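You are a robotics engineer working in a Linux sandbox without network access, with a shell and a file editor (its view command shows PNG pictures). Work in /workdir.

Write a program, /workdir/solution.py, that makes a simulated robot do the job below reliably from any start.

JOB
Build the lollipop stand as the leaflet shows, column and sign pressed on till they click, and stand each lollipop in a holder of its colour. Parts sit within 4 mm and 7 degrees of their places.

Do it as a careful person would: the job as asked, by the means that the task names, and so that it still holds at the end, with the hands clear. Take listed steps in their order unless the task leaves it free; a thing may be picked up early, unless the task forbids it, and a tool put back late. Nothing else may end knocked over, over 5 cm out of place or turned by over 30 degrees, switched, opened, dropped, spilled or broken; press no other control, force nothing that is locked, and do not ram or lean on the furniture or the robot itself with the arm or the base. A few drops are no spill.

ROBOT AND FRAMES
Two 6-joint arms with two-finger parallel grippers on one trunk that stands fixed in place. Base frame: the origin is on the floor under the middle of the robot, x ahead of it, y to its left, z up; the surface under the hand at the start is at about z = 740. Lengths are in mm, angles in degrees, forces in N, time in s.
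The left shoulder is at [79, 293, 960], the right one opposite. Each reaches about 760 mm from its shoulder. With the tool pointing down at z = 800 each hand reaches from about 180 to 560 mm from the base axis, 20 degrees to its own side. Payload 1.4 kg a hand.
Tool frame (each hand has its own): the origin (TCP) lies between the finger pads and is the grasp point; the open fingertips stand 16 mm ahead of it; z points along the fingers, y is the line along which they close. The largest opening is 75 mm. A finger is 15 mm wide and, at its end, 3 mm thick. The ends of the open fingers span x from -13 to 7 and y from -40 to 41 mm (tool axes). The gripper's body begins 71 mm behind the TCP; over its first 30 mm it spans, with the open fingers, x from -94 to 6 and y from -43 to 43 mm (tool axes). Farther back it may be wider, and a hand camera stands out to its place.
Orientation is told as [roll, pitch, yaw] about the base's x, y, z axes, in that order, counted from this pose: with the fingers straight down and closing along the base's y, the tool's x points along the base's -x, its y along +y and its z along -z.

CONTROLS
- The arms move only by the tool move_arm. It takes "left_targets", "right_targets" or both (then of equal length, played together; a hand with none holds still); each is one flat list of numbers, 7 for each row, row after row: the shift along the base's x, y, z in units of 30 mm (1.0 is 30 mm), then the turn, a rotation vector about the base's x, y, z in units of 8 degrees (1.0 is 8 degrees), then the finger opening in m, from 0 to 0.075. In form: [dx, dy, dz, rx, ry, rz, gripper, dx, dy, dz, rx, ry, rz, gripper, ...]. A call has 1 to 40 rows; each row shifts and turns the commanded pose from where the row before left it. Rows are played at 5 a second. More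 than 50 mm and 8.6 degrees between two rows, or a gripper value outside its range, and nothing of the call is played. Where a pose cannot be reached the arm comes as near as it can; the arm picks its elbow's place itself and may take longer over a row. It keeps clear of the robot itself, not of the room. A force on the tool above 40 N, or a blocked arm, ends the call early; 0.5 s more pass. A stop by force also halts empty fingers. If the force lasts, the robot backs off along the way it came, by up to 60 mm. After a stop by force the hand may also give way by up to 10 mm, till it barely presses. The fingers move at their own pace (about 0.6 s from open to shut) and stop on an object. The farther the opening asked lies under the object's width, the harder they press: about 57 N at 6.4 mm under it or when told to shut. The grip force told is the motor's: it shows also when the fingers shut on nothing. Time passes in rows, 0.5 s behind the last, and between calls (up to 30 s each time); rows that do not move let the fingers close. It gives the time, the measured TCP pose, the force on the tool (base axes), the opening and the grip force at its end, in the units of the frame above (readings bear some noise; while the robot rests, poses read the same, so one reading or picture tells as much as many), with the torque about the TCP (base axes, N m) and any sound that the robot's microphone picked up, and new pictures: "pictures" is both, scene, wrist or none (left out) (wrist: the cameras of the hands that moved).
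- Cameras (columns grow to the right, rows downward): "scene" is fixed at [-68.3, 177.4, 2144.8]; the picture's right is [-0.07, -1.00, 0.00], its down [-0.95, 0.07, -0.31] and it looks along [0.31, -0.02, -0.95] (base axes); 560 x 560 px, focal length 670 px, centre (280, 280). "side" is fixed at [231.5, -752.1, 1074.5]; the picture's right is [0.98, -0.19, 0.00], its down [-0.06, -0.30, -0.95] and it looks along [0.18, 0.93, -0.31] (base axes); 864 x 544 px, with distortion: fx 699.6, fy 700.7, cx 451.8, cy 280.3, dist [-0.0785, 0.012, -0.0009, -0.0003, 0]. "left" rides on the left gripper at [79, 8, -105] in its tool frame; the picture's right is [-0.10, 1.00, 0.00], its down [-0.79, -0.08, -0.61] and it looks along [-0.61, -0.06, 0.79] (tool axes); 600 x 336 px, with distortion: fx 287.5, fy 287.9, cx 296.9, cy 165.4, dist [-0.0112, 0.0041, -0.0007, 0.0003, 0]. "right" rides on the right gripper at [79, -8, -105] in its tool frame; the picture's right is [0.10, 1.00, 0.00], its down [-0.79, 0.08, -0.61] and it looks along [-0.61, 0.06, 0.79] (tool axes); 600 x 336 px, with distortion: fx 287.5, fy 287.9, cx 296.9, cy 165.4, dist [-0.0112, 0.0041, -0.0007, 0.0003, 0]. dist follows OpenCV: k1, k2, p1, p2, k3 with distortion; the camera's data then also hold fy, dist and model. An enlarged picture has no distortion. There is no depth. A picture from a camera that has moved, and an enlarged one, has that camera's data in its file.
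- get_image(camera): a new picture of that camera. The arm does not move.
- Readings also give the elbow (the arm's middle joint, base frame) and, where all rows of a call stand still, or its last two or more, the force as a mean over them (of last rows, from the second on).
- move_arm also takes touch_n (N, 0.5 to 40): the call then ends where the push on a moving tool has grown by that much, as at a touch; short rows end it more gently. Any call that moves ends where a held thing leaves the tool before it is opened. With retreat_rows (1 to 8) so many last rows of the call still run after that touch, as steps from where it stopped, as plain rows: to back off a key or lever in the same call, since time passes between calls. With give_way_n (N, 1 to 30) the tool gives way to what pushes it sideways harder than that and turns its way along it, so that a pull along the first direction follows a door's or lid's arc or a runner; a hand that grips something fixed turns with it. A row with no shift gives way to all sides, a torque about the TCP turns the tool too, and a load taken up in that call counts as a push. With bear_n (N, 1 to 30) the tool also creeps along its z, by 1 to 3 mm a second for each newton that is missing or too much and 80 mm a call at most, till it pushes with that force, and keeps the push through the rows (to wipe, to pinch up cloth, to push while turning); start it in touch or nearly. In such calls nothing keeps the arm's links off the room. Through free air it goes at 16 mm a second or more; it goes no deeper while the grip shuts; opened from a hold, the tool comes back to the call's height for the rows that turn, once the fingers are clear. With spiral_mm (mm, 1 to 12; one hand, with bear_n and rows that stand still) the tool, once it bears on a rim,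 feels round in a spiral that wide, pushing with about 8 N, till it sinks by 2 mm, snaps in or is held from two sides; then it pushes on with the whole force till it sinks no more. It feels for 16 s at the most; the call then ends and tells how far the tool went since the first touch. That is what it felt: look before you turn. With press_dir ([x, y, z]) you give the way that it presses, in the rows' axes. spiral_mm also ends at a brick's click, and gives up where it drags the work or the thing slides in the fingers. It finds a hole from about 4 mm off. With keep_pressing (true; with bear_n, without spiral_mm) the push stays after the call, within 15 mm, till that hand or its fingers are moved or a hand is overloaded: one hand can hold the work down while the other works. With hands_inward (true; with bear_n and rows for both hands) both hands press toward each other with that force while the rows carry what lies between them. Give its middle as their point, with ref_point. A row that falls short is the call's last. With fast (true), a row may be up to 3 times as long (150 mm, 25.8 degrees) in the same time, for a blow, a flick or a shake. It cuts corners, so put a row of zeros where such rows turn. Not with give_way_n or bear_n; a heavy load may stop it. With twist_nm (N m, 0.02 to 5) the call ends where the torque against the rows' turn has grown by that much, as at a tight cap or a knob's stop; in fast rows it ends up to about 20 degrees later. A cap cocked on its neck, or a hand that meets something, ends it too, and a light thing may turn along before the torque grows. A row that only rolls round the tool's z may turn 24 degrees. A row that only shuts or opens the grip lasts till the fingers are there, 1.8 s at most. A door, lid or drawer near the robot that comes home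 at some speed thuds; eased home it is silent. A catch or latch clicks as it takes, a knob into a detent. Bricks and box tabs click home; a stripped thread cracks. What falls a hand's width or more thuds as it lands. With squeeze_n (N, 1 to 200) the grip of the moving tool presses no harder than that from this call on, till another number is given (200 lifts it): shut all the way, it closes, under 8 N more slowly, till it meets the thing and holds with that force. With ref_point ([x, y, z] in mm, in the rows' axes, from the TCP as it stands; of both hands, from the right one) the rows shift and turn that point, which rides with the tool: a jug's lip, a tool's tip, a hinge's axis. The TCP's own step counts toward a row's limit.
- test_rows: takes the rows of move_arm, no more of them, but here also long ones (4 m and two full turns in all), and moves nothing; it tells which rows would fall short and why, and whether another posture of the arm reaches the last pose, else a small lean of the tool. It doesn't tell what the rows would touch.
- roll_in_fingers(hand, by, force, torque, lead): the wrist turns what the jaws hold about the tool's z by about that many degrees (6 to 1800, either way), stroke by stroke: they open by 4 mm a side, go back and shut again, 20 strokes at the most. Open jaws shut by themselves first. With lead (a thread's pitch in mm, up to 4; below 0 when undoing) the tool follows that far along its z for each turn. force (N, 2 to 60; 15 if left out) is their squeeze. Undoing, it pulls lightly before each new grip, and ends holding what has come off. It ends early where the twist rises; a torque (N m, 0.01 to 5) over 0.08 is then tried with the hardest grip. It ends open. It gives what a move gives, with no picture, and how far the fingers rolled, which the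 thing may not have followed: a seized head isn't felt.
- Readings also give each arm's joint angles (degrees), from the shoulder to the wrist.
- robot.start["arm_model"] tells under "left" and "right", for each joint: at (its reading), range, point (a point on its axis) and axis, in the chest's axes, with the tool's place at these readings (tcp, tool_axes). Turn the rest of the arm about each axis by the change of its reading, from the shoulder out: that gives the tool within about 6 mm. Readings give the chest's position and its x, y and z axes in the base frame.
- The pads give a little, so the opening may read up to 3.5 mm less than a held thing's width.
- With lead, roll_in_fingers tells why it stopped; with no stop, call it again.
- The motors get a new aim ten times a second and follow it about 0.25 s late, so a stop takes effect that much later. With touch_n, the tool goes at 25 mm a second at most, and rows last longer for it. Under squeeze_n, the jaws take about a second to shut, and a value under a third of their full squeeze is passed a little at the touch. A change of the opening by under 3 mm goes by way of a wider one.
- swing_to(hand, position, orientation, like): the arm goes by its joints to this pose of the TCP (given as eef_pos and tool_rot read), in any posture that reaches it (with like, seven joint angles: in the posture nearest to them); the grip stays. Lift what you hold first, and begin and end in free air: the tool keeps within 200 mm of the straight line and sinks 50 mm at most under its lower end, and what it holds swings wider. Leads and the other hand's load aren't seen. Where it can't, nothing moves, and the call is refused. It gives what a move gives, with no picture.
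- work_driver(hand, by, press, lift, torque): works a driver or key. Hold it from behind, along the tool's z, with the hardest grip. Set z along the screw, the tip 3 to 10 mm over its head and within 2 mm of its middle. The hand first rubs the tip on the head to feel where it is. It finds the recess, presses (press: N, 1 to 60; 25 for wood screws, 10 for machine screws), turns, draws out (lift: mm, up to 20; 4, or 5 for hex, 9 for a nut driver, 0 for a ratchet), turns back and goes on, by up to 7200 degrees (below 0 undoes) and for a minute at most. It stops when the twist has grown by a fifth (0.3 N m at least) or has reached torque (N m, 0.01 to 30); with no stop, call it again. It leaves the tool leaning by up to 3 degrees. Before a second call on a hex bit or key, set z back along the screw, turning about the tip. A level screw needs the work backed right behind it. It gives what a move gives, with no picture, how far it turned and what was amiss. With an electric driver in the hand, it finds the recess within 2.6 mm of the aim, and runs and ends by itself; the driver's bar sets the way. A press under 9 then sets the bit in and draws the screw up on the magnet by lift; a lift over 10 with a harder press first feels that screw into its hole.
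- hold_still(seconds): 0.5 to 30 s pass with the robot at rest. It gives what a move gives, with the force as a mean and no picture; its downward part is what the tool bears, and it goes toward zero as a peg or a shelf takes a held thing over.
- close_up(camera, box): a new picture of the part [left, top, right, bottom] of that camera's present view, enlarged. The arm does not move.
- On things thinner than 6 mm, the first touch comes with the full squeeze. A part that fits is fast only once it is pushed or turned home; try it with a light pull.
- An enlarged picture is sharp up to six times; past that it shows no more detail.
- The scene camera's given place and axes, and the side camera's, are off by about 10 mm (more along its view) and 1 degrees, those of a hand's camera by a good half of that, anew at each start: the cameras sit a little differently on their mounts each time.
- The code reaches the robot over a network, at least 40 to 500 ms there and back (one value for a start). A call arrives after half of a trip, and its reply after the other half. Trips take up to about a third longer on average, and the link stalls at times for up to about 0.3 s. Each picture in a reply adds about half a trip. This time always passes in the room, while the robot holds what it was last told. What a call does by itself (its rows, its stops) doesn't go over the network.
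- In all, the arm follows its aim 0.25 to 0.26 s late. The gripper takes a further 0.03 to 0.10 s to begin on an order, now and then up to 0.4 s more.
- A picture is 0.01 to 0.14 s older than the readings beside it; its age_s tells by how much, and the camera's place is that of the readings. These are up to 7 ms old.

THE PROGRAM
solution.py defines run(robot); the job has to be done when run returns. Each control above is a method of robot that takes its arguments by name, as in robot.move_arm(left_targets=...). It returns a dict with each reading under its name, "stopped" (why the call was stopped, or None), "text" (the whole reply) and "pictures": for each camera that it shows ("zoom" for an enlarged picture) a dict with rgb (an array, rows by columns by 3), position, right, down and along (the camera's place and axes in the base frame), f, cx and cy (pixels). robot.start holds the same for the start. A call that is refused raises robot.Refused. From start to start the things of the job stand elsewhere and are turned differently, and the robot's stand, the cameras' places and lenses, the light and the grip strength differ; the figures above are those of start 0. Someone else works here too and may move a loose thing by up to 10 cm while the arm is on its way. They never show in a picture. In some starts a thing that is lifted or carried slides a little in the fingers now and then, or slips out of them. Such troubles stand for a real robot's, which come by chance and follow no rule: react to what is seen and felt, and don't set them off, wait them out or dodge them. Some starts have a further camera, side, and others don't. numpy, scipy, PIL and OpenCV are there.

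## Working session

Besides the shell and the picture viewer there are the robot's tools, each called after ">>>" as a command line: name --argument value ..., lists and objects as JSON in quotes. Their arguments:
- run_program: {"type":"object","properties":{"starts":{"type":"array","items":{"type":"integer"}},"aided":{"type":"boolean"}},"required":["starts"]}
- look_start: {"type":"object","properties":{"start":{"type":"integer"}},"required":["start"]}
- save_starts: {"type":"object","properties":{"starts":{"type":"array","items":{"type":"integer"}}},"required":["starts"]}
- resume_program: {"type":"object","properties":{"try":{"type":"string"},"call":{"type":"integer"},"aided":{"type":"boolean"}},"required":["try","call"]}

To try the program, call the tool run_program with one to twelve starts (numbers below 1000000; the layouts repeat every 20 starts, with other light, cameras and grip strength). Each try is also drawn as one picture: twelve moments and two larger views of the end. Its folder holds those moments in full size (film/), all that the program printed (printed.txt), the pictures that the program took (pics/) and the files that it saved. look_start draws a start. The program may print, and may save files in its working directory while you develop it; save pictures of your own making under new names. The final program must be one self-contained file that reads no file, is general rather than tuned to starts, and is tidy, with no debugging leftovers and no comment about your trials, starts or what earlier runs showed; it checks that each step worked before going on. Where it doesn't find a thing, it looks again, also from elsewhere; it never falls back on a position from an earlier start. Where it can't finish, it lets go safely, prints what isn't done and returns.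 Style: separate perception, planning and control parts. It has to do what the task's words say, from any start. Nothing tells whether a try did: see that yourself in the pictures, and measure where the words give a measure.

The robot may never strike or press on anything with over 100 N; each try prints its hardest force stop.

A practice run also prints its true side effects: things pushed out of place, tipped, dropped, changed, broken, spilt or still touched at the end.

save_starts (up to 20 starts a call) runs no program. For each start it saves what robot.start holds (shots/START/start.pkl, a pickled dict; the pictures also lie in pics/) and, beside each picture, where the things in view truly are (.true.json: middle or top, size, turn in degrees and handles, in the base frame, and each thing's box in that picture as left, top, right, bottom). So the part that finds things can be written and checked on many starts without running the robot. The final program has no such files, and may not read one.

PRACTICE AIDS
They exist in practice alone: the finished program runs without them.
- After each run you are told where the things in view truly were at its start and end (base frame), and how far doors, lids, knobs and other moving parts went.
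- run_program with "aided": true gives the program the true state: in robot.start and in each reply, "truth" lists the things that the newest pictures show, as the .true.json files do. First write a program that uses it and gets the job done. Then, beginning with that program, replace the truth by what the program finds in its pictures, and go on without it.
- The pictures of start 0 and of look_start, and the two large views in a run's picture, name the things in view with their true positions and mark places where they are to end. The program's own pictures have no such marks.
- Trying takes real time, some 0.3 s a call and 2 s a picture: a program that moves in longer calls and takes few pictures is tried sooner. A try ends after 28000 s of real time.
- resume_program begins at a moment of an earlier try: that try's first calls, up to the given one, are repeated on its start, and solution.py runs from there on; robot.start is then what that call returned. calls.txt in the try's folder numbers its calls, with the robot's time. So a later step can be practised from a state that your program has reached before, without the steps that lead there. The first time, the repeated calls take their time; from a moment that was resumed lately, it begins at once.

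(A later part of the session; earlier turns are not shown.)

```bash
cd /workdir; wc -l dev/parts/*.py; cat dev/build.sh; cat dev/main.py; cat dev/parts/10_geometry.py
```

```text
   432 dev/parts/10_geometry.py
   536 dev/parts/20_perception.py
   101 dev/parts/25_calibration.py
   334 dev/parts/28_world.py
   476 dev/parts/30_planning.py
   193 dev/parts/40_control.py
   424 dev/parts/50_job.py
  2496 total
#!/bin/bash
# usage: build.sh [extra.py|lib]  -> solution.py (dev build with recorder); always refreshes dev/lib.py
cd /workdir; cat dev/parts/*.py dev/rec.py > dev/lib.py
if [ "$1" = lib ]; then exit 0; fi
cat dev/lib.py "$@" > solution.py
def run(robot):
    R=Recorder(robot);t0=_tm.time();job=Job(R)
    job.PATIENCE=5
    try: job.build();job.finish()
    except Exception: _tb.print_exc(file=__import__('sys').stdout);trace_log('!SETBACK','CRASH')
    R.save()
    sb=[(n,a[0][:50]) for t,n,a in _TRACE if t=='!SETBACK']
    print('remaining',len(job.world.remaining()),'setbacks',sb,'real',int(_tm.time()-t0))
"""Build the lollipop stand in the order of the leaflet.

The file has five parts: geometry and models, perception, planning, control, and the job.
Lengths are in mm and angles in degrees. A pose is a 4 x 4 matrix in the base frame, and
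poses and joint angles are true ones (as calibrated by the hand cameras) unless called "read".
"""
import itertools
from collections import Counter, namedtuple
from contextlib import suppress

import cv2
import numpy as np
from scipy.ndimage import gaussian_filter1d, maximum_filter
from scipy.optimize import least_squares, linear_sum_assignment
from scipy.sparse.csgraph import dijkstra
from scipy.spatial import ConvexHull
from scipy.spatial.distance import cdist
from scipy.spatial.transform import Rotation

SIDES = ("left", "right")


class Setback(Exception):
    """A step did not go as planned; the job looks again and repeats it."""


# ======================================================================================
# Geometry and models
# ======================================================================================

def rotation(vector):
    return Rotation.from_rotvec(vector, degrees=True).as_matrix()


def rotation_vector(matrix):
    return Rotation.from_matrix(matrix).as_rotvec(degrees=True)


def pose(matrix=None, position=(0, 0, 0)):
    result = np.eye(4)
    if matrix is not None:
        result[:3, :3] = matrix
    result[:3, 3] = position
    return result


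def shift(*position):
    return pose(None, position)


def turn(axis, angle):
    """Pose (or array of poses) turned about the axis "x", "y" or "z"."""
    i, j = {"x": (1, 2), "y": (2, 0), "z": (0, 1)}[axis]
    angle = np.radians(angle)
    result = np.tile(np.eye(4), np.shape(angle) + (1, 1))
    result[..., i, i] = result[..., j, j] = np.cos(angle)
    result[..., j, i] = np.sin(angle)
    result[..., i, j] = -np.sin(angle)
    return result


def inverse(poses):
    return np.linalg.inv(poses)


def apply(poses, points):
    """Points (3 or n x 3) taken through one pose, or n x 3 points through many poses."""
    moved = np.asarray(points, float) @ np.swapaxes(poses[..., :3, :3], -1, -2)
    return moved + (poses[:3, 3] if poses.ndim == 2 else poses[..., None, :3, 3])


def nudged(start, change):
    """A pose shifted by change[:3] and turned by change[3:], both in its own axes."""
    return start @ pose(rotation(change[3:6]), change[:3])


def difference(start, end):
    """The change that nudges start into end."""
    between = inverse(start) @ end
    return np.r_[between[:3, 3], rotation_vector(between[:3, :3])]


def unit(vectors):
    return vectors / np.linalg.norm(vectors, axis=-1, keepdims=True)


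def bearing(vector):
    return np.degrees(np.arctan2(vector[1], vector[0]))


def angle_between(a, b):
    return np.degrees(np.arccos(np.clip(unit(np.asarray(a)) @ unit(np.asarray(b)), -1, 1)))


def wrapped(angle, period=360):
    return (angle + period / 2) % period - period / 2


def swung(start, axis):
    """The pose turned the shortest way, about its origin, till its z lies along axis."""
    normal = np.cross(start[:3, 2], axis)
    size = np.linalg.norm(normal)
    swing = normal / size * angle_between(start[:3, 2], axis) if size > 1e-9 else np.zeros(3)
    return pose(rotation(swing) @ start[:3, :3], start[:3, 3])


def nearest_turn(square, like):
    """The pose of a square thing, turned by quarter turns about its z to come nearest to another."""
    turns = square @ turn("z", np.arange(0, 360, 90))
    return turns[(turns[:, :3, 0] @ like[:3, 0]).argmax()]


def lifted(place, height):
    return shift(0, 0, height) @ place


UP = np.array([0.0, 0.0, 1.0])
TOOL_DOWN = pose(np.diag([-1.0, 1.0, -1.0]))


def tool_pose(position, azimuth=0.0, tilt=0.0):
    """The tool pointing down, then tilted to point toward the azimuth."""
    return shift(*position) @ turn("z", azimuth) @ turn("y", -tilt) @ TOOL_DOWN


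# ---- The arms ------------------------------------------------------------------------

class Kinematics:
    """One arm. Its joints are yaw, three pitches, wrist yaw and roll; at zero it points ahead."""

    AXES = "zyyyzx"
    LINKS = ((0, 0, 0), (20, 0, 0), (0, 0, 264), (245, 0, 60), (74, 0, 0), (0, 0, 0))
    TOOL = pose([[0, 0, 1], [0, 1, 0], [-1, 0, 0]], (166.3, 0, -44))
    MASSES = ((1, (0, 0, 132), 1.5), (2, (122, 0, 40), 1.0), (3, (50, 0, 10), 0.5),
              (4, (10, 0, 0), 0.4), (5, (80, 0, 0), 0.7))
    HIGH = np.array([148, 118, 85, 88, 88, 118.0])
    LOW = -np.array([148, 88, 88, 88, 88, 118.0])

    def __init__(self, side):
        self.outward = 1 if side == "left" else -1
        self.root = np.array([60, 300 * self.outward, 960.0])

    def frames(self, joints):
        """Frames of the six joints and of the tool, for one posture or many."""
        joints = np.asarray(joints, float)
        frames, frame = [], shift(*self.root)
        for k, (axis, link) in enumerate(zip(self.AXES, self.LINKS)):
            frame = frame @ shift(*link) @ turn(axis, joints[..., k])
            frames.append(frame)
        return frames + [frame @ self.TOOL]

    def forward(self, joints):
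        return self.frames(joints)[-1]

    def solve(self, poses):
        """Joint angles for tool poses, and by how many degrees they keep within the arm's range."""
        flange = poses @ inverse(self.TOOL)
        wrist = flange[..., :3, 3] - self.root
        yaw = np.degrees(np.arctan2(wrist[..., 1], wrist[..., 0]))
        axes = turn("z", -yaw) @ flange
        pitch = np.arctan2(-axes[..., 2, 0], axes[..., 0, 0])
        wrist_yaw = np.degrees(np.arcsin(np.clip(axes[..., 1, 0], -1, 1)))
        roll = np.degrees(np.arctan2(-axes[..., 1, 2], axes[..., 1, 1]))
        out = np.hypot(wrist[..., 0], wrist[..., 1]) - 20 - 74 * np.cos(pitch)
        up = wrist[..., 2] + 74 * np.sin(pitch)
        upper, fore, reach = 264, np.hypot(245, 60), np.hypot(out, up)
        cosine = (upper ** 2 + reach ** 2 - fore ** 2) / (2 * upper * reach)
        lift = np.arctan2(up, out) + np.arccos(np.clip(cosine, -1, 1))
        slope = np.arctan2(up - upper * np.sin(lift), out - upper * np.cos(lift))
        shoulder = 90 - np.degrees(lift)
        forearm = np.degrees(np.arctan2(60, 245) - slope)
        joints = np.stack([yaw, shoulder, forearm - shoulder, np.degrees(pitch) - forearm,
                           wrist_yaw, roll], axis=-1)
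        room = np.minimum(joints - self.LOW, self.HIGH - joints).min(axis=-1)
        return joints, np.minimum(room, (upper + fore - 3 - reach) / 2)

    def joint_lines(self, joints):
        """Direction of each joint's axis, and a point on it."""
        frames = self.frames(joints)
        directions = [frame[:3, "xyz".index(axis)] for frame, axis in zip(frames, self.AXES)]
        return np.array(directions), np.array([frame[:3, 3] for frame in frames[:6]])

    def gravity_torques(self, joints, masses=MASSES):
        """Torques (N m) about the joints from masses, each given as (link, centre, kg)."""
        frames = self.frames(joints)
        torques = np.zeros(np.shape(joints))
        for link, centre, mass in masses:
            place = (frames[link] @ np.r_[centre, 1.0])[..., :3]
            for k in range(1, link + 1):
                moment = np.cross(place - frames[k][..., :3, 3], [0, 0, -0.00981 * mass])
                torques[..., k] += (moment * frames[k][..., :3, "xyz".index(self.AXES[k])]).sum(-1)
        return torques


ARMS = {side: Kinematics(side) for side in SIDES}


# ---- Shapes --------------------------------------------------------------------------

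class Solid:
    """A convex piece of a thing: its corners, bounding planes and colour.

    shown(points, eye), if given, tells which outline points are crisp in a picture.
    """

    def __init__(self, points, colour=None, coarse=None, shown=None):
        self.points = np.asarray(points, float)
        self.colour = colour
        self.shown = shown
        hull = ConvexHull(self.points if coarse is None else coarse)
        self.planes = np.unique(hull.equations.round(3), axis=0)
        self.low, self.high = self.points.min(0), self.points.max(0)
        self.centre = (self.low + self.high) / 2
        self.radius = np.linalg.norm(self.points - self.centre, axis=1).max()
        self.top = rings([(self.high[0] - self.centre[0], self.high[2])], 4, self.centre)

    def distance(self, points):
        """A lower bound on how far points lie outside; negative inside."""
        off_box = np.linalg.norm(points - np.clip(points, self.low, self.high), axis=1)
        off_planes = (points @ self.planes[:, :3].T + self.planes[:, 3]).max(axis=1)
        return np.where(off_box > 0, np.maximum(off_box, off_planes), off_planes)

    def hides(self, points, eye):
        """Whether the solid lies between each point and the eye."""
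        rays = eye - points
        lengths = np.linalg.norm(rays, axis=1)
        heights = points @ self.planes[:, :3].T + self.planes[:, 3]
        rates = (rays / lengths[:, None]) @ self.planes[:, :3].T
        crossings = -heights / np.where(np.abs(rates) < 1e-9, 1e-9, rates)
        enter = np.where(rates < -1e-9, crossings, 1.0).max(axis=1)
        leave = np.where(rates >= -1e-9, crossings, np.inf).min(axis=1)
        return np.maximum(enter, 1.0) < np.minimum(leave, lengths)


def rings(profile, corners, centre=(0, 0), phase=0):
    angles = np.radians(phase + np.arange(corners) * 360 / corners)
    return np.array([[centre[0] + r * np.cos(a), centre[1] + r * np.sin(a), z]
                     for r, z in profile for a in angles])


def round_solid(profile, colour, centre=(0, 0), corners=48, shown=None):
    """A solid of revolution from (radius, height) pairs."""
    stride = max(1, len(profile) // 7)
    coarse = rings(profile[:-1:stride] + profile[-1:], 16, centre)
    return Solid(rings(profile, corners, centre), colour, coarse, shown)


def square_solid(profile, colour):
    """A square solid from (half width, height) pairs."""
    return Solid(rings([(half * np.sqrt(2), z) for half, z in profile], 4, phase=45), colour)


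def box_solid(xs, ys, zs):
    return Solid(list(itertools.product(xs, ys, zs)))


def disc_profile(radius, bottom, top, fillet):
    angles = np.radians([0, 30, 60, 90])
    return [(radius, bottom)] + [(radius - fillet * (1 - np.cos(a)), top - fillet * (1 - np.sin(a)))
                                 for a in angles]


def post_solid(bottom):
    top = bottom + POST_HEIGHT
    return square_solid([(11, bottom), (11, top - 3.3), (8.8, top)], "white")


def far_rim(points, eye):
    return (points[:, :2] * (eye[:2] - points[:, :2])).sum(axis=1) < 0


def tier_solids(radius, holders):
    solids = [round_solid(disc_profile(radius, 0, TIER_DISC, 2.2), "white", corners=96, shown=far_rim),
              square_solid([(17, TIER_DISC), (17, TIER_HEIGHT)], "white")]
    return solids + [round_solid([(7.55, TIER_DISC), (7.55, TIER_HEIGHT)], colour, centre, 32)
                     for colour, centre in holders]


def lollipop_solids(colour):
    """The origin is the middle of the ball, and the stick points along -z."""
    latitudes = np.radians(np.arange(-87, 88, 6))
    ball = [(WRAPPER_RADIUS * np.cos(a), WRAPPER_RADIUS * np.sin(a)) for a in latitudes]
    stick = [(STICK_RADIUS - 0.7, -STICK_REACH), (STICK_RADIUS, 0.7 - STICK_REACH), (STICK_RADIUS, -12)]
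    return [round_solid(ball, colour, shown=lambda points, eye: points[:, 2] > -3),
            round_solid(stick, "white", corners=16, shown=lambda points, eye: points[:, 2] < -27),
            round_solid([(4, -22), (9, -9)], None, corners=16)]


def sign_solids():
    """A block, a stem, and a printed head with a yellow stripe at each end."""
    block, head = square_solid([(17, 0), (17, 25)], "red"), 23.25
    return [block,
            round_solid([(8.9, 25), (8.9, 83)], "red", corners=32,
                        shown=lambda points, eye: ~block.hides(points, 2 * points - eye)),
            round_solid([(head, 83), (head, 86.9)], "yellow"),
            round_solid([(head, 86.9), (head, 118.3)], "red",
                        shown=lambda points, eye: (points[:, 2] < 87.5) | (points[:, 2] > 117.7)),
            round_solid([(head, 118.3), (head, 122.1)], "yellow"),
            round_solid(disc_profile(head, 122.1, 124, 1.9), "red")]


def ring_of_holders(radius, colours):
    return [(colour, (radius * np.cos(np.pi * k / 4), radius * np.sin(np.pi * k / 4)))
            for k, colour in enumerate(colours * 4) if colour]


TABLE_HEIGHT = 740.0
BASE_HEIGHT, POST_HEIGHT, COLUMN_BODY = 16.0, 42.0, 90.0
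TIER_DISC, TIER_HEIGHT, HOLDER_DEPTH = 6.0, 24.0, 18.0
BALL_RADIUS, OUTLINE_RADIUS, WRAPPER_RADIUS, BAND_HALF_WIDTH = 12.5, 13.1, 13.65, 2.2
STICK_RADIUS, STICK_REACH = 1.9, 80.5
LOLLIPOPS = ("red", "green", "purple")
STEPS = ("large tier", "column", "red", "green", "small tier", "purple", "sign")
PARTS = ("large tier", "column", "small tier", "sign")
HOLDERS = {"large tier": ring_of_holders(73, ["red", "green"]),
           "small tier": ring_of_holders(40, [None, "purple"])}
SEATS = {"large tier": ("base", BASE_HEIGHT),
         "column": ("base", BASE_HEIGHT + TIER_HEIGHT),
         "small tier": ("column", COLUMN_BODY),
         "sign": ("column", COLUMN_BODY + TIER_HEIGHT)}
SOLIDS = {
    "base": [round_solid([(78, 0), (78, 10), (77.1, 11.4), (75, 12), (20, BASE_HEIGHT)], "dark", corners=96,
                         shown=lambda points, eye: points[:, 2] > 1),
             post_solid(BASE_HEIGHT)],
    "large tier": tier_solids(85, HOLDERS["large tier"]),
    "small tier": tier_solids(52, HOLDERS["small tier"]),
    "column": [square_solid([(17, 0), (17, COLUMN_BODY)], "yellow"), post_solid(COLUMN_BODY)],
    "sign": sign_solids(),
    **{colour: lollipop_solids(colour) for colour in LOLLIPOPS},
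}


class Thing:
    """A thing of some kind (a key of SOLIDS) at a pose that may be off by doubt.

    pixel is where the scene camera showed it, as long as only that camera has seen it;
    sightings counts the hand cameras' views that agree on it as a landmark of the calibration.
    """

    def __init__(self, kind, place, solids=None, doubt=0.0):
        self.kind = kind
        self.pose = place
        self.solids = solids or SOLIDS[kind]
        self.doubt = doubt
        self.pixel = None
        self.sightings = 0

    @property
    def position(self):
        return self.pose[:3, 3]

    @property
    def middle(self):
        return apply(self.pose, (0, 0, 62 if self.kind in ("column", "sign") else 0 if self.kind in LOLLIPOPS else 12))

    def hides(self, points, eye, skip=None):
        back = inverse(self.pose)
        points, eye = apply(back, points), apply(back, eye)
        hidden = np.zeros(len(points), bool)
        rays = unit(eye - points)
        for solid in self.solids:
            near = np.linalg.norm(np.cross(solid.centre - points, rays), axis=1) < solid.radius
            if solid is not skip and near.any():
                hidden[near] |= solid.hides(points[near], eye)
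        return hidden

    def distance(self, points, radii, within):
        """How far spheres keep off the thing; distances over `within` are not told apart."""
        points = apply(inverse(self.pose), points)
        result = np.full(len(points), float(within))
        extent = max(np.linalg.norm(solid.centre) + solid.radius for solid in self.solids)
        close = np.flatnonzero(np.linalg.norm(points, axis=1) - radii < extent + within)
        for solid in self.solids if len(close) else ():
            near = close[np.linalg.norm(points[close] - solid.centre, axis=1) - radii[close] < solid.radius + within]
            result[near] = np.minimum(result[near], solid.distance(points[near]) - radii[near])
        return result


def finger_thickness(z):
    return np.interp(z, [-52, -14, 16], [22, 8, 3])


def finger_solid(outline):
    """A piece of the finger on the +y side, its pad at y = 0, from (x, z) corners."""
    return Solid([(x, y, z) for x, z in outline for y in (0, finger_thickness(z))])


FINGER = [finger_solid([(6.5, 16), (-5, 16), (-36, -14), (6.5, -14)]),
          finger_solid([(6.5, -14), (-36, -14), (-48, -26), (-48, -57), (6.5, -57)]),
          finger_solid([(-48, -26), (-92, -46), (-92, -57), (-48, -57)])]
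PALM = [box_solid((-94, 7), (-43, 43), (-88, -57))]


def hand_things(tool, opening):
    """The fingers and the palm, as things that can hide others from a camera."""
    mirror = pose(np.diag([1.0, -1.0, 1.0]))
    finger = shift(0, opening / 2, 0)
    return [Thing("finger", tool @ finger, FINGER), Thing("finger", tool @ mirror @ finger, FINGER),
            Thing("palm", tool, PALM)]


def resting_pose(kind, xy, heading, table, lying=False):
    """A thing at rest on the table; a lying one has its top toward the heading."""
    place = shift(xy[0], xy[1], table) @ turn("z", heading)
    if kind in LOLLIPOPS:
        slope = np.degrees(np.arcsin((BALL_RADIUS - STICK_RADIUS) / STICK_REACH))
        return place @ shift(0, 0, BALL_RADIUS) @ turn("y", 90 - slope)
    if lying:
        slope = 4.1 if kind == "sign" else 0.0
        return place @ shift(-62, 0, 17) @ turn("y", 90 - slope)
    return place


def is_lying(thing):
    return thing.pose[2, 2] < 0.7


def heading_of(thing):
    return bearing(thing.pose[:3, 2] if is_lying(thing) else thing.pose[:3, 0])


# Where a ball is taken in the fingers, and where it sits once its stick has been swung round.
BALL_SEAT, SWUNG_SEAT = np.array([-5.5, 0.0, 6.5]), np.array([-3.3, 0.0, 3.6])


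def held_lollipop(ball, angle):
    """The pose, in the tool's axes, of a lollipop whose stick leans from z toward x by that angle."""
    return shift(*ball) @ turn("y", np.add(angle, 180))


def stick_angle(held):
    return np.degrees(np.arctan2(-held[0, 2], -held[2, 2]))
```

```bash
cd /workdir; cat dev/parts/20_perception.py
```

```text
# ======================================================================================
# Perception
# ======================================================================================

def likeness(rgb, colour):
    """How much white-balanced pixels have one of the strong colours, from about 0 to 1."""
    r, g, b = rgb[..., 0], rgb[..., 1], rgb[..., 2]
    excess = {"red": lambda: r - np.maximum(g, b) - np.abs(g - b),
              "green": lambda: 1.2 * (g - np.maximum(r, b)),
              "purple": lambda: 1.2 * np.minimum(b - g, 3 * (r - g)),
              "yellow": lambda: 1.5 * (g - b) - 1.5 * np.maximum(r - g - 0.8 * (g - b), 2 * (g - r)).clip(0),
              "printed": lambda: 1.15 * (r - g) + 0.3 * (g - b) - np.maximum(b - r, 0)}[colour]()
    return np.clip(excess / (np.maximum(np.maximum(r, g), b) + 10), 0, 1)


def sample(image, pixels, outside=0):
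    """Values of an image at pixel positions (..., 2)."""
    flat = np.asarray(pixels, np.float32).reshape(-1, 2)
    padded = np.resize(flat, (-(-len(flat) // 1024), 1024, 2))
    values = cv2.remap(image, padded, None, cv2.INTER_LINEAR, borderValue=(outside,) * 4)
    values = values.reshape(-1, *image.shape[2:])[:len(flat)]
    return values.reshape(*np.shape(pixels)[:-1], *image.shape[2:])


def camera_pose(picture):
    left, _, right = np.linalg.svd(np.c_[picture["right"], picture["down"], picture["along"]])
    return pose(left @ right, picture["position"])


class Lens:
    """The projection of a camera, from points in its own axes to pixels."""

    def __init__(self, picture):
        self.focal = np.array([picture["f"], picture.get("fy", picture["f"])])
        self.centre = np.array([picture["cx"], picture["cy"]]) - 0.5
        self.radial = np.array(picture.get("dist", (0, 0))[:2], float)
        self.size = np.array(picture["rgb"].shape[1::-1])

    def _stretch(self, flat):
        square = np.minimum((flat ** 2).sum(axis=-1, keepdims=True), 2.0)
        return 1 + square * (self.radial[0] + square * self.radial[1])

    def pixels(self, points):
        flat = points[..., :2] / np.maximum(points[..., 2:], 1.0)
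        return flat * self._stretch(flat) * self.focal + self.centre

    def ray(self, pixel):
        flat = bent = (np.asarray(pixel) - self.centre) / self.focal
        for _ in range(3):
            flat = bent / self._stretch(flat)
        return unit(np.r_[flat, 1.0])

    def shows(self, pixels, border=3):
        return ((pixels > border) & (pixels < self.size - 1 - border)).all(axis=-1)


class View:
    """A white-balanced picture with the place of its camera."""

    def __init__(self, picture, place):
        self.lens = Lens(picture)
        self.pose = place
        image = picture["rgb"].astype(np.float32)
        pixels = image[::4, ::4].reshape(-1, 3)
        grey = pixels[(pixels.min(1) > 0.72 * pixels.max(1)) & (pixels.min(1) > 50) & (pixels.max(1) < 245)]
        tint = np.median(grey / grey.mean(1, keepdims=True), axis=0) if len(grey) > 200 else np.ones(3)
        self.image = image / tint.astype(np.float32)
        self.grey = self.image.mean(axis=2)
        self._masks = {}

    @property
    def eye(self):
        return self.pose[:3, 3]

    def pixels(self, points):
        return self.lens.pixels(apply(inverse(self.pose), points))

    def on_plane(self, pixel, height):
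        ray = self.pose[:3, :3] @ self.lens.ray(pixel)
        return self.eye + ray * (height - self.eye[2]) / min(ray[2], -1e-3)

    def scale(self, point):
        """Pixels to the millimetre at a point."""
        return self.lens.focal[0] / max(apply(inverse(self.pose), point)[2], 1.0)

    def mask(self, colour):
        if colour not in self._masks:
            self._masks[colour] = np.clip((likeness(self.image, colour) - 0.2) / 0.2, 0, 1)
        return self._masks[colour]


# ---- Fitting a model to the edges in a picture ---------------------------------------

def outline(thing, solid, view, spacing):
    """Points on a solid's outline (in the thing's axes) and their outward normals in the picture."""
    pixels = view.pixels(apply(thing.pose, solid.points))
    first = cv2.convexHull(pixels.astype(np.float32), returnPoints=False)[:, 0]
    second = np.roll(first, -1)
    sides = pixels[second] - pixels[first]
    lengths = np.linalg.norm(sides, axis=1) + 1e-9
    ends = np.r_[0, np.cumsum(lengths)]
    spacing = max(spacing, ends[-1] / 400)
    marks = np.arange(spacing / 2, ends[-1], spacing)
    k = np.searchsorted(ends, marks) - 1
    depths = np.maximum(apply(inverse(view.pose) @ thing.pose, solid.points)[:, 2], 1.0)
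    share = (marks - ends[k]) / lengths[k]
    share = share / depths[second[k]] / (share / depths[second[k]] + (1 - share) / depths[first[k]])
    points = solid.points[first[k]] * (1 - share[:, None]) + solid.points[second[k]] * share[:, None]
    return points, np.c_[sides[k, 1], -sides[k, 0]] / lengths[k, None]


def visible_outline(thing, solid, view, others, spacing=4):
    points, normals = outline(thing, solid, view, spacing)
    placed = apply(thing.pose, points)
    keep = view.lens.shows(view.pixels(placed))
    if solid.shown:
        keep &= solid.shown(points, apply(inverse(thing.pose), view.eye))
    for other in [thing, *others]:
        if keep.any():
            keep[keep] = ~other.hides(placed[keep], view.eye, skip=solid if other is thing else None)
    return points[keep], normals[keep]


def nearest_edges(view, pixels, normals, colour, reach):
    """Along each normal, the offset of the likeliest edge of a solid of that colour (or NaN)."""
    offsets = np.arange(-np.ceil(reach) - 5, np.ceil(reach) + 5.1, 0.5)
    across = np.c_[-normals[:, 1], normals[:, 0]]
    lines = pixels[:, None] + offsets[None, :, None] * normals[:, None]
    lines = np.clip([lines + side * across[:, None] for side in (-1, 0, 1)], 0, view.lens.size - 1)
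    profiles = sample(view.image, lines).mean(axis=0)
    slopes = 2 * np.linalg.norm(gaussian_filter1d(profiles, 1.5, axis=1, order=1), axis=2)
    smooth = gaussian_filter1d(profiles, 1.0, axis=1)
    inside, outside = np.roll(smooth, 4, axis=1), np.roll(smooth, -4, axis=1)
    contrast = slopes / (smooth.max(axis=2) + 25)
    if colour in ("white", "dark"):
        neutral = inside.min(axis=2) + 12 > 0.72 * inside.max(axis=2)
        brighter = inside.mean(axis=2) > outside.mean(axis=2)
        merit = np.sqrt(contrast) * neutral * (np.where(brighter, 1, 0.7) if colour == "white" else ~brighter)
    else:
        step = likeness(inside, colour) - likeness(outside, colour)
        merit = np.sqrt(contrast) * np.where(step > 0.12, np.sqrt(np.abs(step)), 0)
    peaks = (slopes >= np.roll(slopes, 1, axis=1)) & (slopes > np.roll(slopes, -1, axis=1)) & (contrast > 0.022)
    merit = merit * peaks * (np.abs(offsets) <= reach) * np.exp(-0.7 * (offsets / reach) ** 2)
    best, rows = np.clip(merit.argmax(axis=1), 1, len(offsets) - 2), np.arange(len(pixels))
    before, peak, after = (slopes[rows, best + k] for k in (-1, 0, 1))
    fraction = 0.5 * (before - after) / np.minimum(before - 2 * peak + after, -1e-6)
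    return np.where(merit[rows, best] > 0, offsets[best] + 0.5 * fraction, np.nan)


def trace(thing, view, others, reach):
    """Outline points of a thing (base frame), with their normals and the edge found for each."""
    traced = [np.zeros((0, 7))]
    for solid in (solid for solid in thing.solids if solid.colour):
        points, normals = visible_outline(thing, solid, view, others)
        if len(points):
            points = apply(thing.pose, points)
            pixels = view.pixels(points)
            offsets = nearest_edges(view, pixels, normals, solid.colour, reach)
            traced.append(np.c_[points, normals, pixels + offsets[:, None] * normals])
    traced = np.vstack(traced)
    return traced[:, :3], traced[:, 3:5], traced[:, 5:]


class Fit:
    """A fitted pose, its covariance in its own axes, and the share of the outline that was seen."""

    def __init__(self, place, covariance=None, support=0.0, count=0):
        self.pose = place
        self.covariance = covariance
        self.support = support
        self.count = count
        self.merit = support * count ** 0.25


def fit_pose(thing, view, spread, reach=4.0, others=()):
    """Move a thing till its outline lies on the picture's edges.

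    spread: how far it may shift along and turn about the base's axes.
    reach: how many mm off the outline may be at first.
    """
    start = current = thing.pose
    axes = np.kron(np.eye(2), start[:3, :3])
    prior = axes.T @ np.diag(1 / np.square(spread, dtype=float)) @ axes
    widest = np.clip(reach * view.scale(thing.middle), 3, 40)
    for window in [*np.geomspace(widest, 2.5, 2 + int(np.log2(widest / 2.5) * 1.3)), 2.5]:
        points, normals, edges = trace(Thing(thing.kind, current, thing.solids), view, others, window)
        found = ~np.isnan(edges[:, 0])
        if found.sum() < 12:
            return Fit(start)
        local, normals, edges = apply(inverse(current), points[found]), normals[found], edges[found]

        def misfit(place):
            return ((view.pixels(apply(place, local)) - edges) * normals).sum(axis=1)

        for _ in range(3):
            errors = misfit(current)
            slopes = np.array([misfit(nudged(current, step)) - errors for step in np.eye(6) * 0.01]).T * 100
            weights = 0.25 / (1 + (errors / max(window / 4, 0.7)) ** 2)
            information = (slopes.T * weights) @ slopes + prior
            pull = slopes.T @ (weights * errors) + prior @ difference(start, current)
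            current = nudged(current, -np.linalg.solve(information, pull))
    close = int((np.abs(misfit(current)) < 1.3).sum())
    return Fit(current, np.linalg.inv(information), close / len(points), close)


def best_fit(candidates, view, spread, reach=4.0, others=()):
    fits = [fit_pose(candidate, view, spread, reach, others) for candidate in candidates]
    return max(fits, key=lambda fit: fit.merit)


def search_fit(candidates, view, spread, reach=4.0, others=()):
    """The best fit of a thing on the table; while it is poor, fits are begun anew from all around it."""
    kind, best = candidates[0].kind, best_fit(candidates, view, spread, reach, others)
    for _ in range(3):
        if best.support > 0.88:
            break
        place = best.pose
        around = [shift(*offset) @ place for offset in rings([(2.5 * reach, 0)], 6)]
        turned = [pose(rotation(angle * UP) @ place[:3, :3], place[:3, 3]) for angle in (12, -12, 28, -28, 45)]
        other = best_fit([Thing(kind, each) for each in around + turned], view, spread, reach, others)
        if other.merit < 1.03 * best.merit:
            break
        best = other
    return best


def band_fit(view, lollipop, way, reach):
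    """A lollipop's pose, shifted along a way till its white band lies on the picture's, and how plainly that shows.

    Seen from an end, only the band's near edge counts.
    """
    ring, eye = rings([(1, 0)], 72), unit(apply(inverse(lollipop.pose), view.eye))
    ring = ring[ring @ eye > 0.68 * (ring @ eye).max()]
    edges = np.array([-1, 1] if abs(eye[2]) < 0.8 else [np.sign(eye[2])])
    heights = np.outer(edges, BAND_HALF_WIDTH + np.array([0.8, -0.8])).ravel()
    points = ring * np.sqrt(WRAPPER_RADIUS ** 2 - heights ** 2)[:, None, None] + heights[:, None, None] * UP
    shifts = np.arange(-reach, reach, 0.1)
    pixels = view.pixels(apply(lollipop.pose, points) + shifts[:, None, None, None] * way)
    colours = likeness(sample(view.image, pixels), lollipop.kind)
    steps = np.clip(colours[:, ::2] - colours[:, 1::2], -0.2, 0.5).mean(axis=2)
    scores = gaussian_filter1d(steps.mean(axis=1) + steps.min(axis=1), 3) / 2
    return shift(*shifts[scores.argmax()] * way) @ lollipop.pose, scores.max()


def stick_fit(view, tool, held, spread):
    """A held lollipop's pose with its stick turned onto the picture's, and how plainly the stick ends.

    Tries sticks within spread degrees of the one held for edges along their sides and at their end,
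    and for having no colour.
    """
    light = cv2.GaussianBlur(np.log(view.image + 25), (0, 0), max(0.6, 0.2 * view.scale(tool[:3, 3])))
    tint = np.clip(np.ptp(light, axis=2) - 0.2, 0, 0.25)
    start = np.array([stick_angle(held), np.degrees(np.arcsin(-held[1, 2]))])
    centre, steps, counts = start, np.array([1.0, 0.5]), (int(spread), int(1.6 * spread))
    for _ in range(2):
        grid = centre + steps * np.stack(np.meshgrid(*[np.arange(-n, n + 1) for n in counts]), -1).reshape(-1, 2)
        poses = tool @ held_lollipop(held[:3, 3], grid[:, 0]) @ turn("x", grid[:, 1])
        way = -poses[:, None, :3, 2]
        tips = poses[:, None, :3, 3] + STICK_REACH * way
        sideways = unit(np.cross(way, tips - view.eye))
        rim = unit(np.cross(sideways, way))

        def step(first, second):
            values = sample(light, np.clip(view.pixels(np.array([first, second])), 0, view.lens.size - 1))
            return np.sqrt(np.linalg.norm(values[0] - values[1], axis=-1).clip(0, 0.6))

        def flanks(distances):
            axis = tips + np.array(distances)[:, None] * way
            sides = np.array([step(axis + k * (STICK_RADIUS - 0.6) * sideways,
                                   axis + k * (STICK_RADIUS + 0.6) * sideways) for k in (1, -1)])
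            return (sides.mean(axis=0) + sides.min(axis=0)).mean(axis=1) / 2

        slant = np.radians([-50, -25, 0, 25, 50])[:, None]
        outward = np.cos(slant) * rim * np.sign((rim * (view.eye - tips)).sum(-1))[..., None] + np.sin(slant) * sideways
        end = tips + (STICK_RADIUS - 0.3) * outward - 0.4 * way
        ending = step(end - 1.3 * way, end + 1.3 * way).mean(axis=1)
        ending += flanks([-1.5, -3, -4.5, -6]) - flanks([4, 5.5, 7, 8.5])
        ending -= 6 * sample(tint, view.pixels(tips - np.arange(1.5, 12, 1.5)[:, None] * way)).mean(axis=1)
        ending *= view.lens.shows(view.pixels(tips[:, 0] + 4 * way[:, 0]), 1)
        scores = 3 * flanks(np.arange(-52, -6, 3)) + ending - 0.05 * np.abs(grid[:, 0] - start[0]).clip(0, 5)
        best = scores.argmax()
        centre, steps, counts = grid[best], steps / 4, (5, 4)
    trace_log("stick", scores[best] - ending[best])
    return poses[best], ending[best]


def size_fit(view, place, usual):
    """A lollipop's pose, shifted along the line of sight to its band till the ball has its size in the picture.

    As wrappers differ, the ball is drawn part of the way toward its usual place.
    """
    centre, axis = place[:3, 3], place[:3, 2]
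    sight = unit(centre - view.eye)
    across = unit(np.cross(sight, axis))
    ray = unit(centre + WRAPPER_RADIUS * np.cross(across, axis) - view.eye)
    angles = np.radians(np.r_[-64:-15:3, 16:65:3])[:, None]
    arc = np.cos(angles) * np.cross(across, sight) + np.sin(angles) * across
    expected = (usual - centre) @ ray
    depths = expected + np.arange(-12, 12.1, 0.5)
    centres = centre + depths[:, None, None, None] * ray + np.arange(-1.6, 1.7, 0.2)[:, None, None] * across
    light = np.log(view.image + 25)
    inside, outside = (sample(light, view.pixels(centres + (OUTLINE_RADIUS + k) * arc)) for k in (-0.45, 0.45))
    scores = gaussian_filter1d(np.sqrt(np.linalg.norm(inside - outside, axis=-1).clip(0, 0.8)).mean(axis=-1), 2, axis=0)
    trace_log("size", depths[scores.max(axis=1).argmax()] - expected)
    return shift(*(0.4 * expected + 0.6 * depths[scores.max(axis=1).argmax()]) * ray) @ place


def held_lollipop_fit(view, tool, load, spread):
    """The pose of a lollipop in the fingers, from its band, its size and its stick, and whether they show."""
    place = tool @ load.pose
    way = unit(np.cross(tool[:3, 1], place[:3, 3] - view.eye))
    for reach, angles in ((14, spread), (4, 5), (2, 3)):
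        place, band = band_fit(view, Thing(load.kind, place), way, reach)
        if reach == 2:
            place = size_fit(view, place, apply(tool, SWUNG_SEAT))
        place, ending = stick_fit(view, tool, inverse(tool) @ place, angles)
    held = inverse(tool) @ place
    trace_log("!ball", held[:3, 3], "stick", stick_angle(held), held[1, 2] * 57.3, band, ending)
    return place, band > 0.12 and ending > 0.25


def stick_in_holder(view, mouth, colour):
    """Whether a stick covers the far side of a holder's rim, and leaves its near side in full colour."""
    toward = unit((view.eye - mouth) * (1, 1, 0))
    across = np.cross(UP, toward)

    def least_colour(radius, angles, depths):
        ring = radius * (np.outer(np.cos(np.radians(angles)), toward) + np.outer(np.sin(np.radians(angles)), across))
        values = np.mean([likeness(sample(view.image, view.pixels(mouth + ring - depth * UP)), colour)
                          for depth in depths], axis=0)
        values = gaussian_filter1d(values, 1.0)
        return values.min() / max(values.max(), 0.2)

    near, far = least_colour(7.5, np.arange(-48, 49, 4), (1, 2.5, 4)), least_colour(6, np.arange(112, 249, 5), (0,))
    trace_log("!mouth", near, far)
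    return near > 0.45 and far < 0.35


def ball_cover(view, lollipop):
    """How much of a standing lollipop's ball, upright or leaning a little, shows its colour in a picture."""
    centres = apply(lollipop.pose, rings([(0, 0), (3.5, 0), (7, 0)], 8))
    disc = rings([(radius, 0) for radius in (3, 6, 8.5, 10.5)], 12) @ swung(np.eye(4), view.eye - centres[0])[:3, :3].T
    return sample(view.mask(lollipop.kind), view.pixels(centres[:, None] + disc)).mean(axis=1).max()


# ---- Finding things on the table -----------------------------------------------------

class Plan:
    """A picture resampled on a level plane, as a map with x along its rows and y along its columns."""

    CELL, BORDER = 2.0, 96.0

    def __init__(self, view, height, region):
        self.view = view
        xs, ys = np.meshgrid(*(np.arange(low - self.BORDER, high + self.BORDER, self.CELL) for low, high in region),
                             indexing="ij")
        self.places = np.stack([xs, ys, np.full(xs.shape, height)], axis=-1)
        self.within = ((self.places[..., :2] >= np.min(region, 1)) & (self.places[..., :2] <= np.max(region, 1))).all(-1)
        self.pixels = view.pixels(self.places)

    def of(self, image):
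        cell = self.CELL * self.view.scale(self.view.on_plane(self.view.lens.size / 2, TABLE_HEIGHT))
        return sample(cv2.GaussianBlur(image, (0, 0), max(0.3, 0.4 * cell)), self.pixels)

    def around(self, values, inner, outer):
        """Mean of a map over a ring round each cell."""
        steps = np.arange(-(outer // self.CELL), outer // self.CELL + 1) * self.CELL
        radii = np.hypot(*np.meshgrid(steps, steps))
        ring = ((radii >= inner) & (radii <= outer)).astype(np.float32)
        return cv2.filter2D(values, -1, ring / ring.sum(), borderType=cv2.BORDER_CONSTANT)

    def at_offset(self, values, offset):
        return np.roll(values, np.round(-np.asarray(offset) / self.CELL).astype(int), axis=(0, 1))

    def peaks(self, score, floor, apart):
        """(cell, xy) of the local maxima over floor, the best first."""
        tops = (score == maximum_filter(score, int(apart / self.CELL) * 2 + 1)) & (score > floor) & self.within
        cells = sorted(map(tuple, np.argwhere(tops)), key=lambda cell: -score[cell])
        return [(cell, self.places[cell][:2]) for cell in cells]


def find_base(view, table, region):
    """A dark disc with a bright post, on a lighter table."""
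    plan = Plan(view, table + 12, region)
    light = np.log(plan.of(view.grey) + 10)
    ways = rings([(1, 0)], 24)[:, :2]
    rim = np.mean([np.clip(plan.at_offset(light, 90 * way) - plan.at_offset(light, 68 * way), -0.25, 0.25)
                   for way in ways], axis=0)
    for cell, xy in plan.peaks(rim, 0.12, 60)[:4]:
        top = sample(view.grey, view.pixels(rings([(r, table + 52) for r in (0, 7, 14)], 8, xy)))
        disc = plan.around(light, 40, 66)[cell]
        even = plan.around(light ** 2, 40, 66)[cell] - disc ** 2 < 0.3 ** 2
        if even and np.log(np.percentile(top, 80) + 10) > disc + 0.35:
            return Thing("base", resting_pose("base", xy, 0, table))
    return None


def find_tier(kind, view, height, region):
    """The ring of coloured holders of a tier whose foot is at that height: [(score, thing)]."""
    plan = Plan(view, height + 15, region)
    spots = {}
    for colour in {colour for colour, _ in HOLDERS[kind]}:
        mask = plan.of(view.mask(colour))
        spots[colour] = np.clip(plan.around(mask, 0, 7) - 1.5 * plan.around(mask, 13, 19), 0, 0.6) / 0.6
    yaws = np.arange(0, 90, 3.0)
    scores = np.array([np.mean([plan.at_offset(spots[colour], apply(turn("z", yaw), (*centre, 0))[:2])
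                                for colour, centre in HOLDERS[kind]], axis=0) for yaw in yaws])
    best = scores.max(axis=0)
    return [(best[cell], Thing(kind, resting_pose(kind, xy, yaws[scores[:, cell[0], cell[1]].argmax()], height)))
            for cell, xy in plan.peaks(best, 0.5 if kind == "large tier" else 0.6, 40)]


def silhouette(thing, view, corner, shape, colours):
    """Where a thing shows those colours, in a window of the picture."""
    canvas = np.zeros(shape, np.float32)
    for solid in sorted(thing.solids, key=lambda s: -np.linalg.norm(apply(thing.pose, s.centre) - view.eye)):
        hull = cv2.convexHull(np.round((view.pixels(apply(thing.pose, solid.points)) - corner) * 8).astype(np.int32))
        cv2.fillConvexPoly(canvas, hull, float(solid.colour in colours), shift=3)
    return canvas


def find_tall_part(kind, view, table, region):
    """The column or the sign, standing or lying, from the shape of its patch of colour: [(score, thing)]."""
    colours = ("yellow",) if kind == "column" else ("red", "yellow")
    mask = (view.mask("yellow" if kind == "column" else "printed") > 0.3).astype(np.uint8)
    size = int(8 * view.scale(view.on_plane(view.lens.size / 2, table))) | 1
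    mask = cv2.morphologyEx(mask, cv2.MORPH_CLOSE, cv2.getStructuringElement(cv2.MORPH_ELLIPSE, (size, size)))
    count, labels, boxes, centres = cv2.connectedComponentsWithStats(mask)
    found = []
    for label in range(1, count):
        spot = view.on_plane(centres[label], table + 45)
        area = boxes[label, 4] / view.scale(spot) ** 2
        if not (800 < area < 16000 and all(low < v < high for v, (low, high) in zip(spot, region))):
            continue
        border = int(60 * view.scale(spot))
        corner = np.maximum(boxes[label, :2] - border, 0)
        window = np.s_[corner[1]:boxes[label, 1] + boxes[label, 3] + border,
                       corner[0]:boxes[label, 0] + boxes[label, 2] + border]
        patch = (labels[window] == label).astype(np.float32)
        if kind == "sign" and (view.mask("red")[window] * patch).sum() < 0.4 * patch.sum():
            continue
        options = []
        for lying, heading in [(False, a) for a in range(0, 90, 10)] + [(True, a) for a in range(0, 360, 10)]:
            level = table + (17 if lying else 60)
            xy = view.on_plane(centres[label], level)
            for _ in range(3):
                guess = Thing(kind, resting_pose(kind, xy, heading, table, lying))
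                drawn = silhouette(guess, view, corner, patch.shape, colours)
                moments = cv2.moments(drawn)
                middle = corner + np.array([moments["m10"], moments["m01"]]) / max(moments["m00"], 1)
                xy = xy + view.on_plane(centres[label], level) - view.on_plane(middle, level)
            options.append(((drawn * patch).sum() / np.maximum(drawn, patch).sum() - 0.06 * lying, guess))
        found.append(max(options, key=lambda option: option[0]))
    return [(score, thing) for score, thing in found if score > 0.55]


def stick_heading(view, xy, table):
    """The heading of a lying lollipop with its ball at xy, and how plainly its stick shows."""
    headings = np.arange(0, 360, 1.5)
    poses = shift(xy[0], xy[1], 0) @ turn("z", headings) @ resting_pose("red", (0, 0), 0, table)
    points = apply(poses, [(0, 0, -along) for along in np.arange(27, 78, 2.5)])
    sideways = 4.8 * unit(np.cross(points - view.eye, poses[:, None, :3, 2]))
    light = cv2.GaussianBlur(view.image.min(axis=2), (0, 0), max(0.4, 0.6 * view.scale(poses[0, :3, 3])))
    middle, left, right = (sample(light, view.pixels(points + k * sideways)) for k in (0, 1, -1))
    ridges = (middle - (left + right) / 2 - np.abs(left - right) / 4) / (middle + 10)
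    scores = gaussian_filter1d(np.clip(ridges, -0.05, 0.16).mean(axis=1), 1.0, mode="wrap")
    return headings[scores.argmax()], scores.max()


def find_lollipops(colour, view, table, region):
    """Lollipops lying at that height, each a ball of colour with a bright stick: [(score, thing)]."""
    plan = Plan(view, table + BALL_RADIUS, region)
    mask = plan.of(view.mask(colour))
    fill, beside = plan.around(mask, 0, 13), plan.around(mask, 20, 26)
    found = []
    for cell, xy in plan.peaks(np.where(beside < 0.3, fill, 0), 0.42, 14):
        heading, plainness = stick_heading(view, xy, table)
        if plainness > 0.02 and all(np.linalg.norm(other.position[:2] - xy) > 20 for _, other in found):
            score = fill[cell] - beside[cell] + 4 * min(plainness, 0.1)
            found.append((score, Thing(colour, resting_pose(colour, xy, heading, table))))
    return found


def find_leaflet(view, base):
    """The leaflet's easel behind the base, as an obstacle: a bright sheet leaning back."""
    width, back, top = 210, 149, 257
    sheet = np.array([(0, -width, 0), (0, width, 0), (back, width, top), (back, -width, top)], float)
    shares = np.linspace(0.08, 0.92, 10)[:, None]
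    rim = np.vstack([a + shares * (b - a) for a, b in zip(sheet, np.roll(sheet, -1, axis=0))])
    inward = np.repeat(unit(np.roll(sheet, -2, axis=0) - np.roll(sheet, -1, axis=0)), len(shares), axis=0)
    paper = cv2.GaussianBlur(np.log(view.image[..., :2].mean(axis=2) + 10), (0, 0), 0.8)
    centre, steps = np.array([base.position[0] + 210, base.position[1], 0]), np.array([9, 9, 3.0])
    for counts in ((13, 26, 13), (4, 4, 4)):
        grid = centre + steps * np.stack(np.meshgrid(*[np.arange(-n, n + 1) for n in counts]), -1).reshape(-1, 3)
        poses = turn("z", grid[:, 2])
        poses[:, :3, 3] = np.c_[grid[:, :2], np.full(len(grid), base.position[2])]
        inside, outside = (sample(paper, view.pixels(apply(poses, rim + k * inward)), np.nan) for k in (6, -6))
        scores = np.nan_to_num(np.clip(inside - outside, -0.1, 0.12)).mean(axis=1)
        centre, steps = grid[scores.argmax()], steps / 4
    easel = Solid([*sheet, (230, -width, 0), (230, width, 0)])
    return Thing("leaflet", poses[scores.argmax()], [easel], doubt=8.0)


def find_things(view, table, region, kinds, known=()):
    """Things of those kinds that rest on the table within region ((x from, to), (y from, to)), the best first.

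    What belongs to the known things, or lies behind them, is left out.
    """
    found = []
    for kind in sorted(kinds, key=lambda kind: kind in LOLLIPOPS):
        finder = find_tier if kind in HOLDERS else find_lollipops if kind in LOLLIPOPS else find_tall_part
        for score, thing in sorted(finder(kind, view, table, region), key=lambda option: -option[0]):
            middle = thing.middle[None]
            taken = [*known, *(other for _, other in found if other.kind in PARTS)]
            if not any(other.distance(middle, np.zeros(1), 20)[0] < 5 or other.hides(middle, view.eye)[0]
                       for other in taken):
                found.append((score, thing))
                if kind in PARTS:
                    break
    trace_log("found", [(t.kind, round(float(s), 2), t.position) for s, t in found])
    return [thing for _, thing in found]


def mosaic(wide, tiles, factor):
    """A picture enlarged by factor, with close-ups laid over their parts of it."""
    size = np.array(wide["rgb"].shape[1::-1]) * factor
    big = {**wide, **{key: wide[key] * factor for key in ("f", "cx", "cy")}}
    big["rgb"] = cv2.resize(wide["rgb"], tuple(size), interpolation=cv2.INTER_CUBIC)
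    for tile in tiles:
        scale = big["f"] / tile["f"]
        corner = np.array([big["cx"] - scale * tile["cx"], big["cy"] - scale * tile["cy"]]) + (scale - 1) / 2
        cv2.warpAffine(tile["rgb"], np.c_[np.eye(2) * scale, corner], tuple(size), big["rgb"],
                       borderMode=cv2.BORDER_TRANSPARENT)
    return big
```

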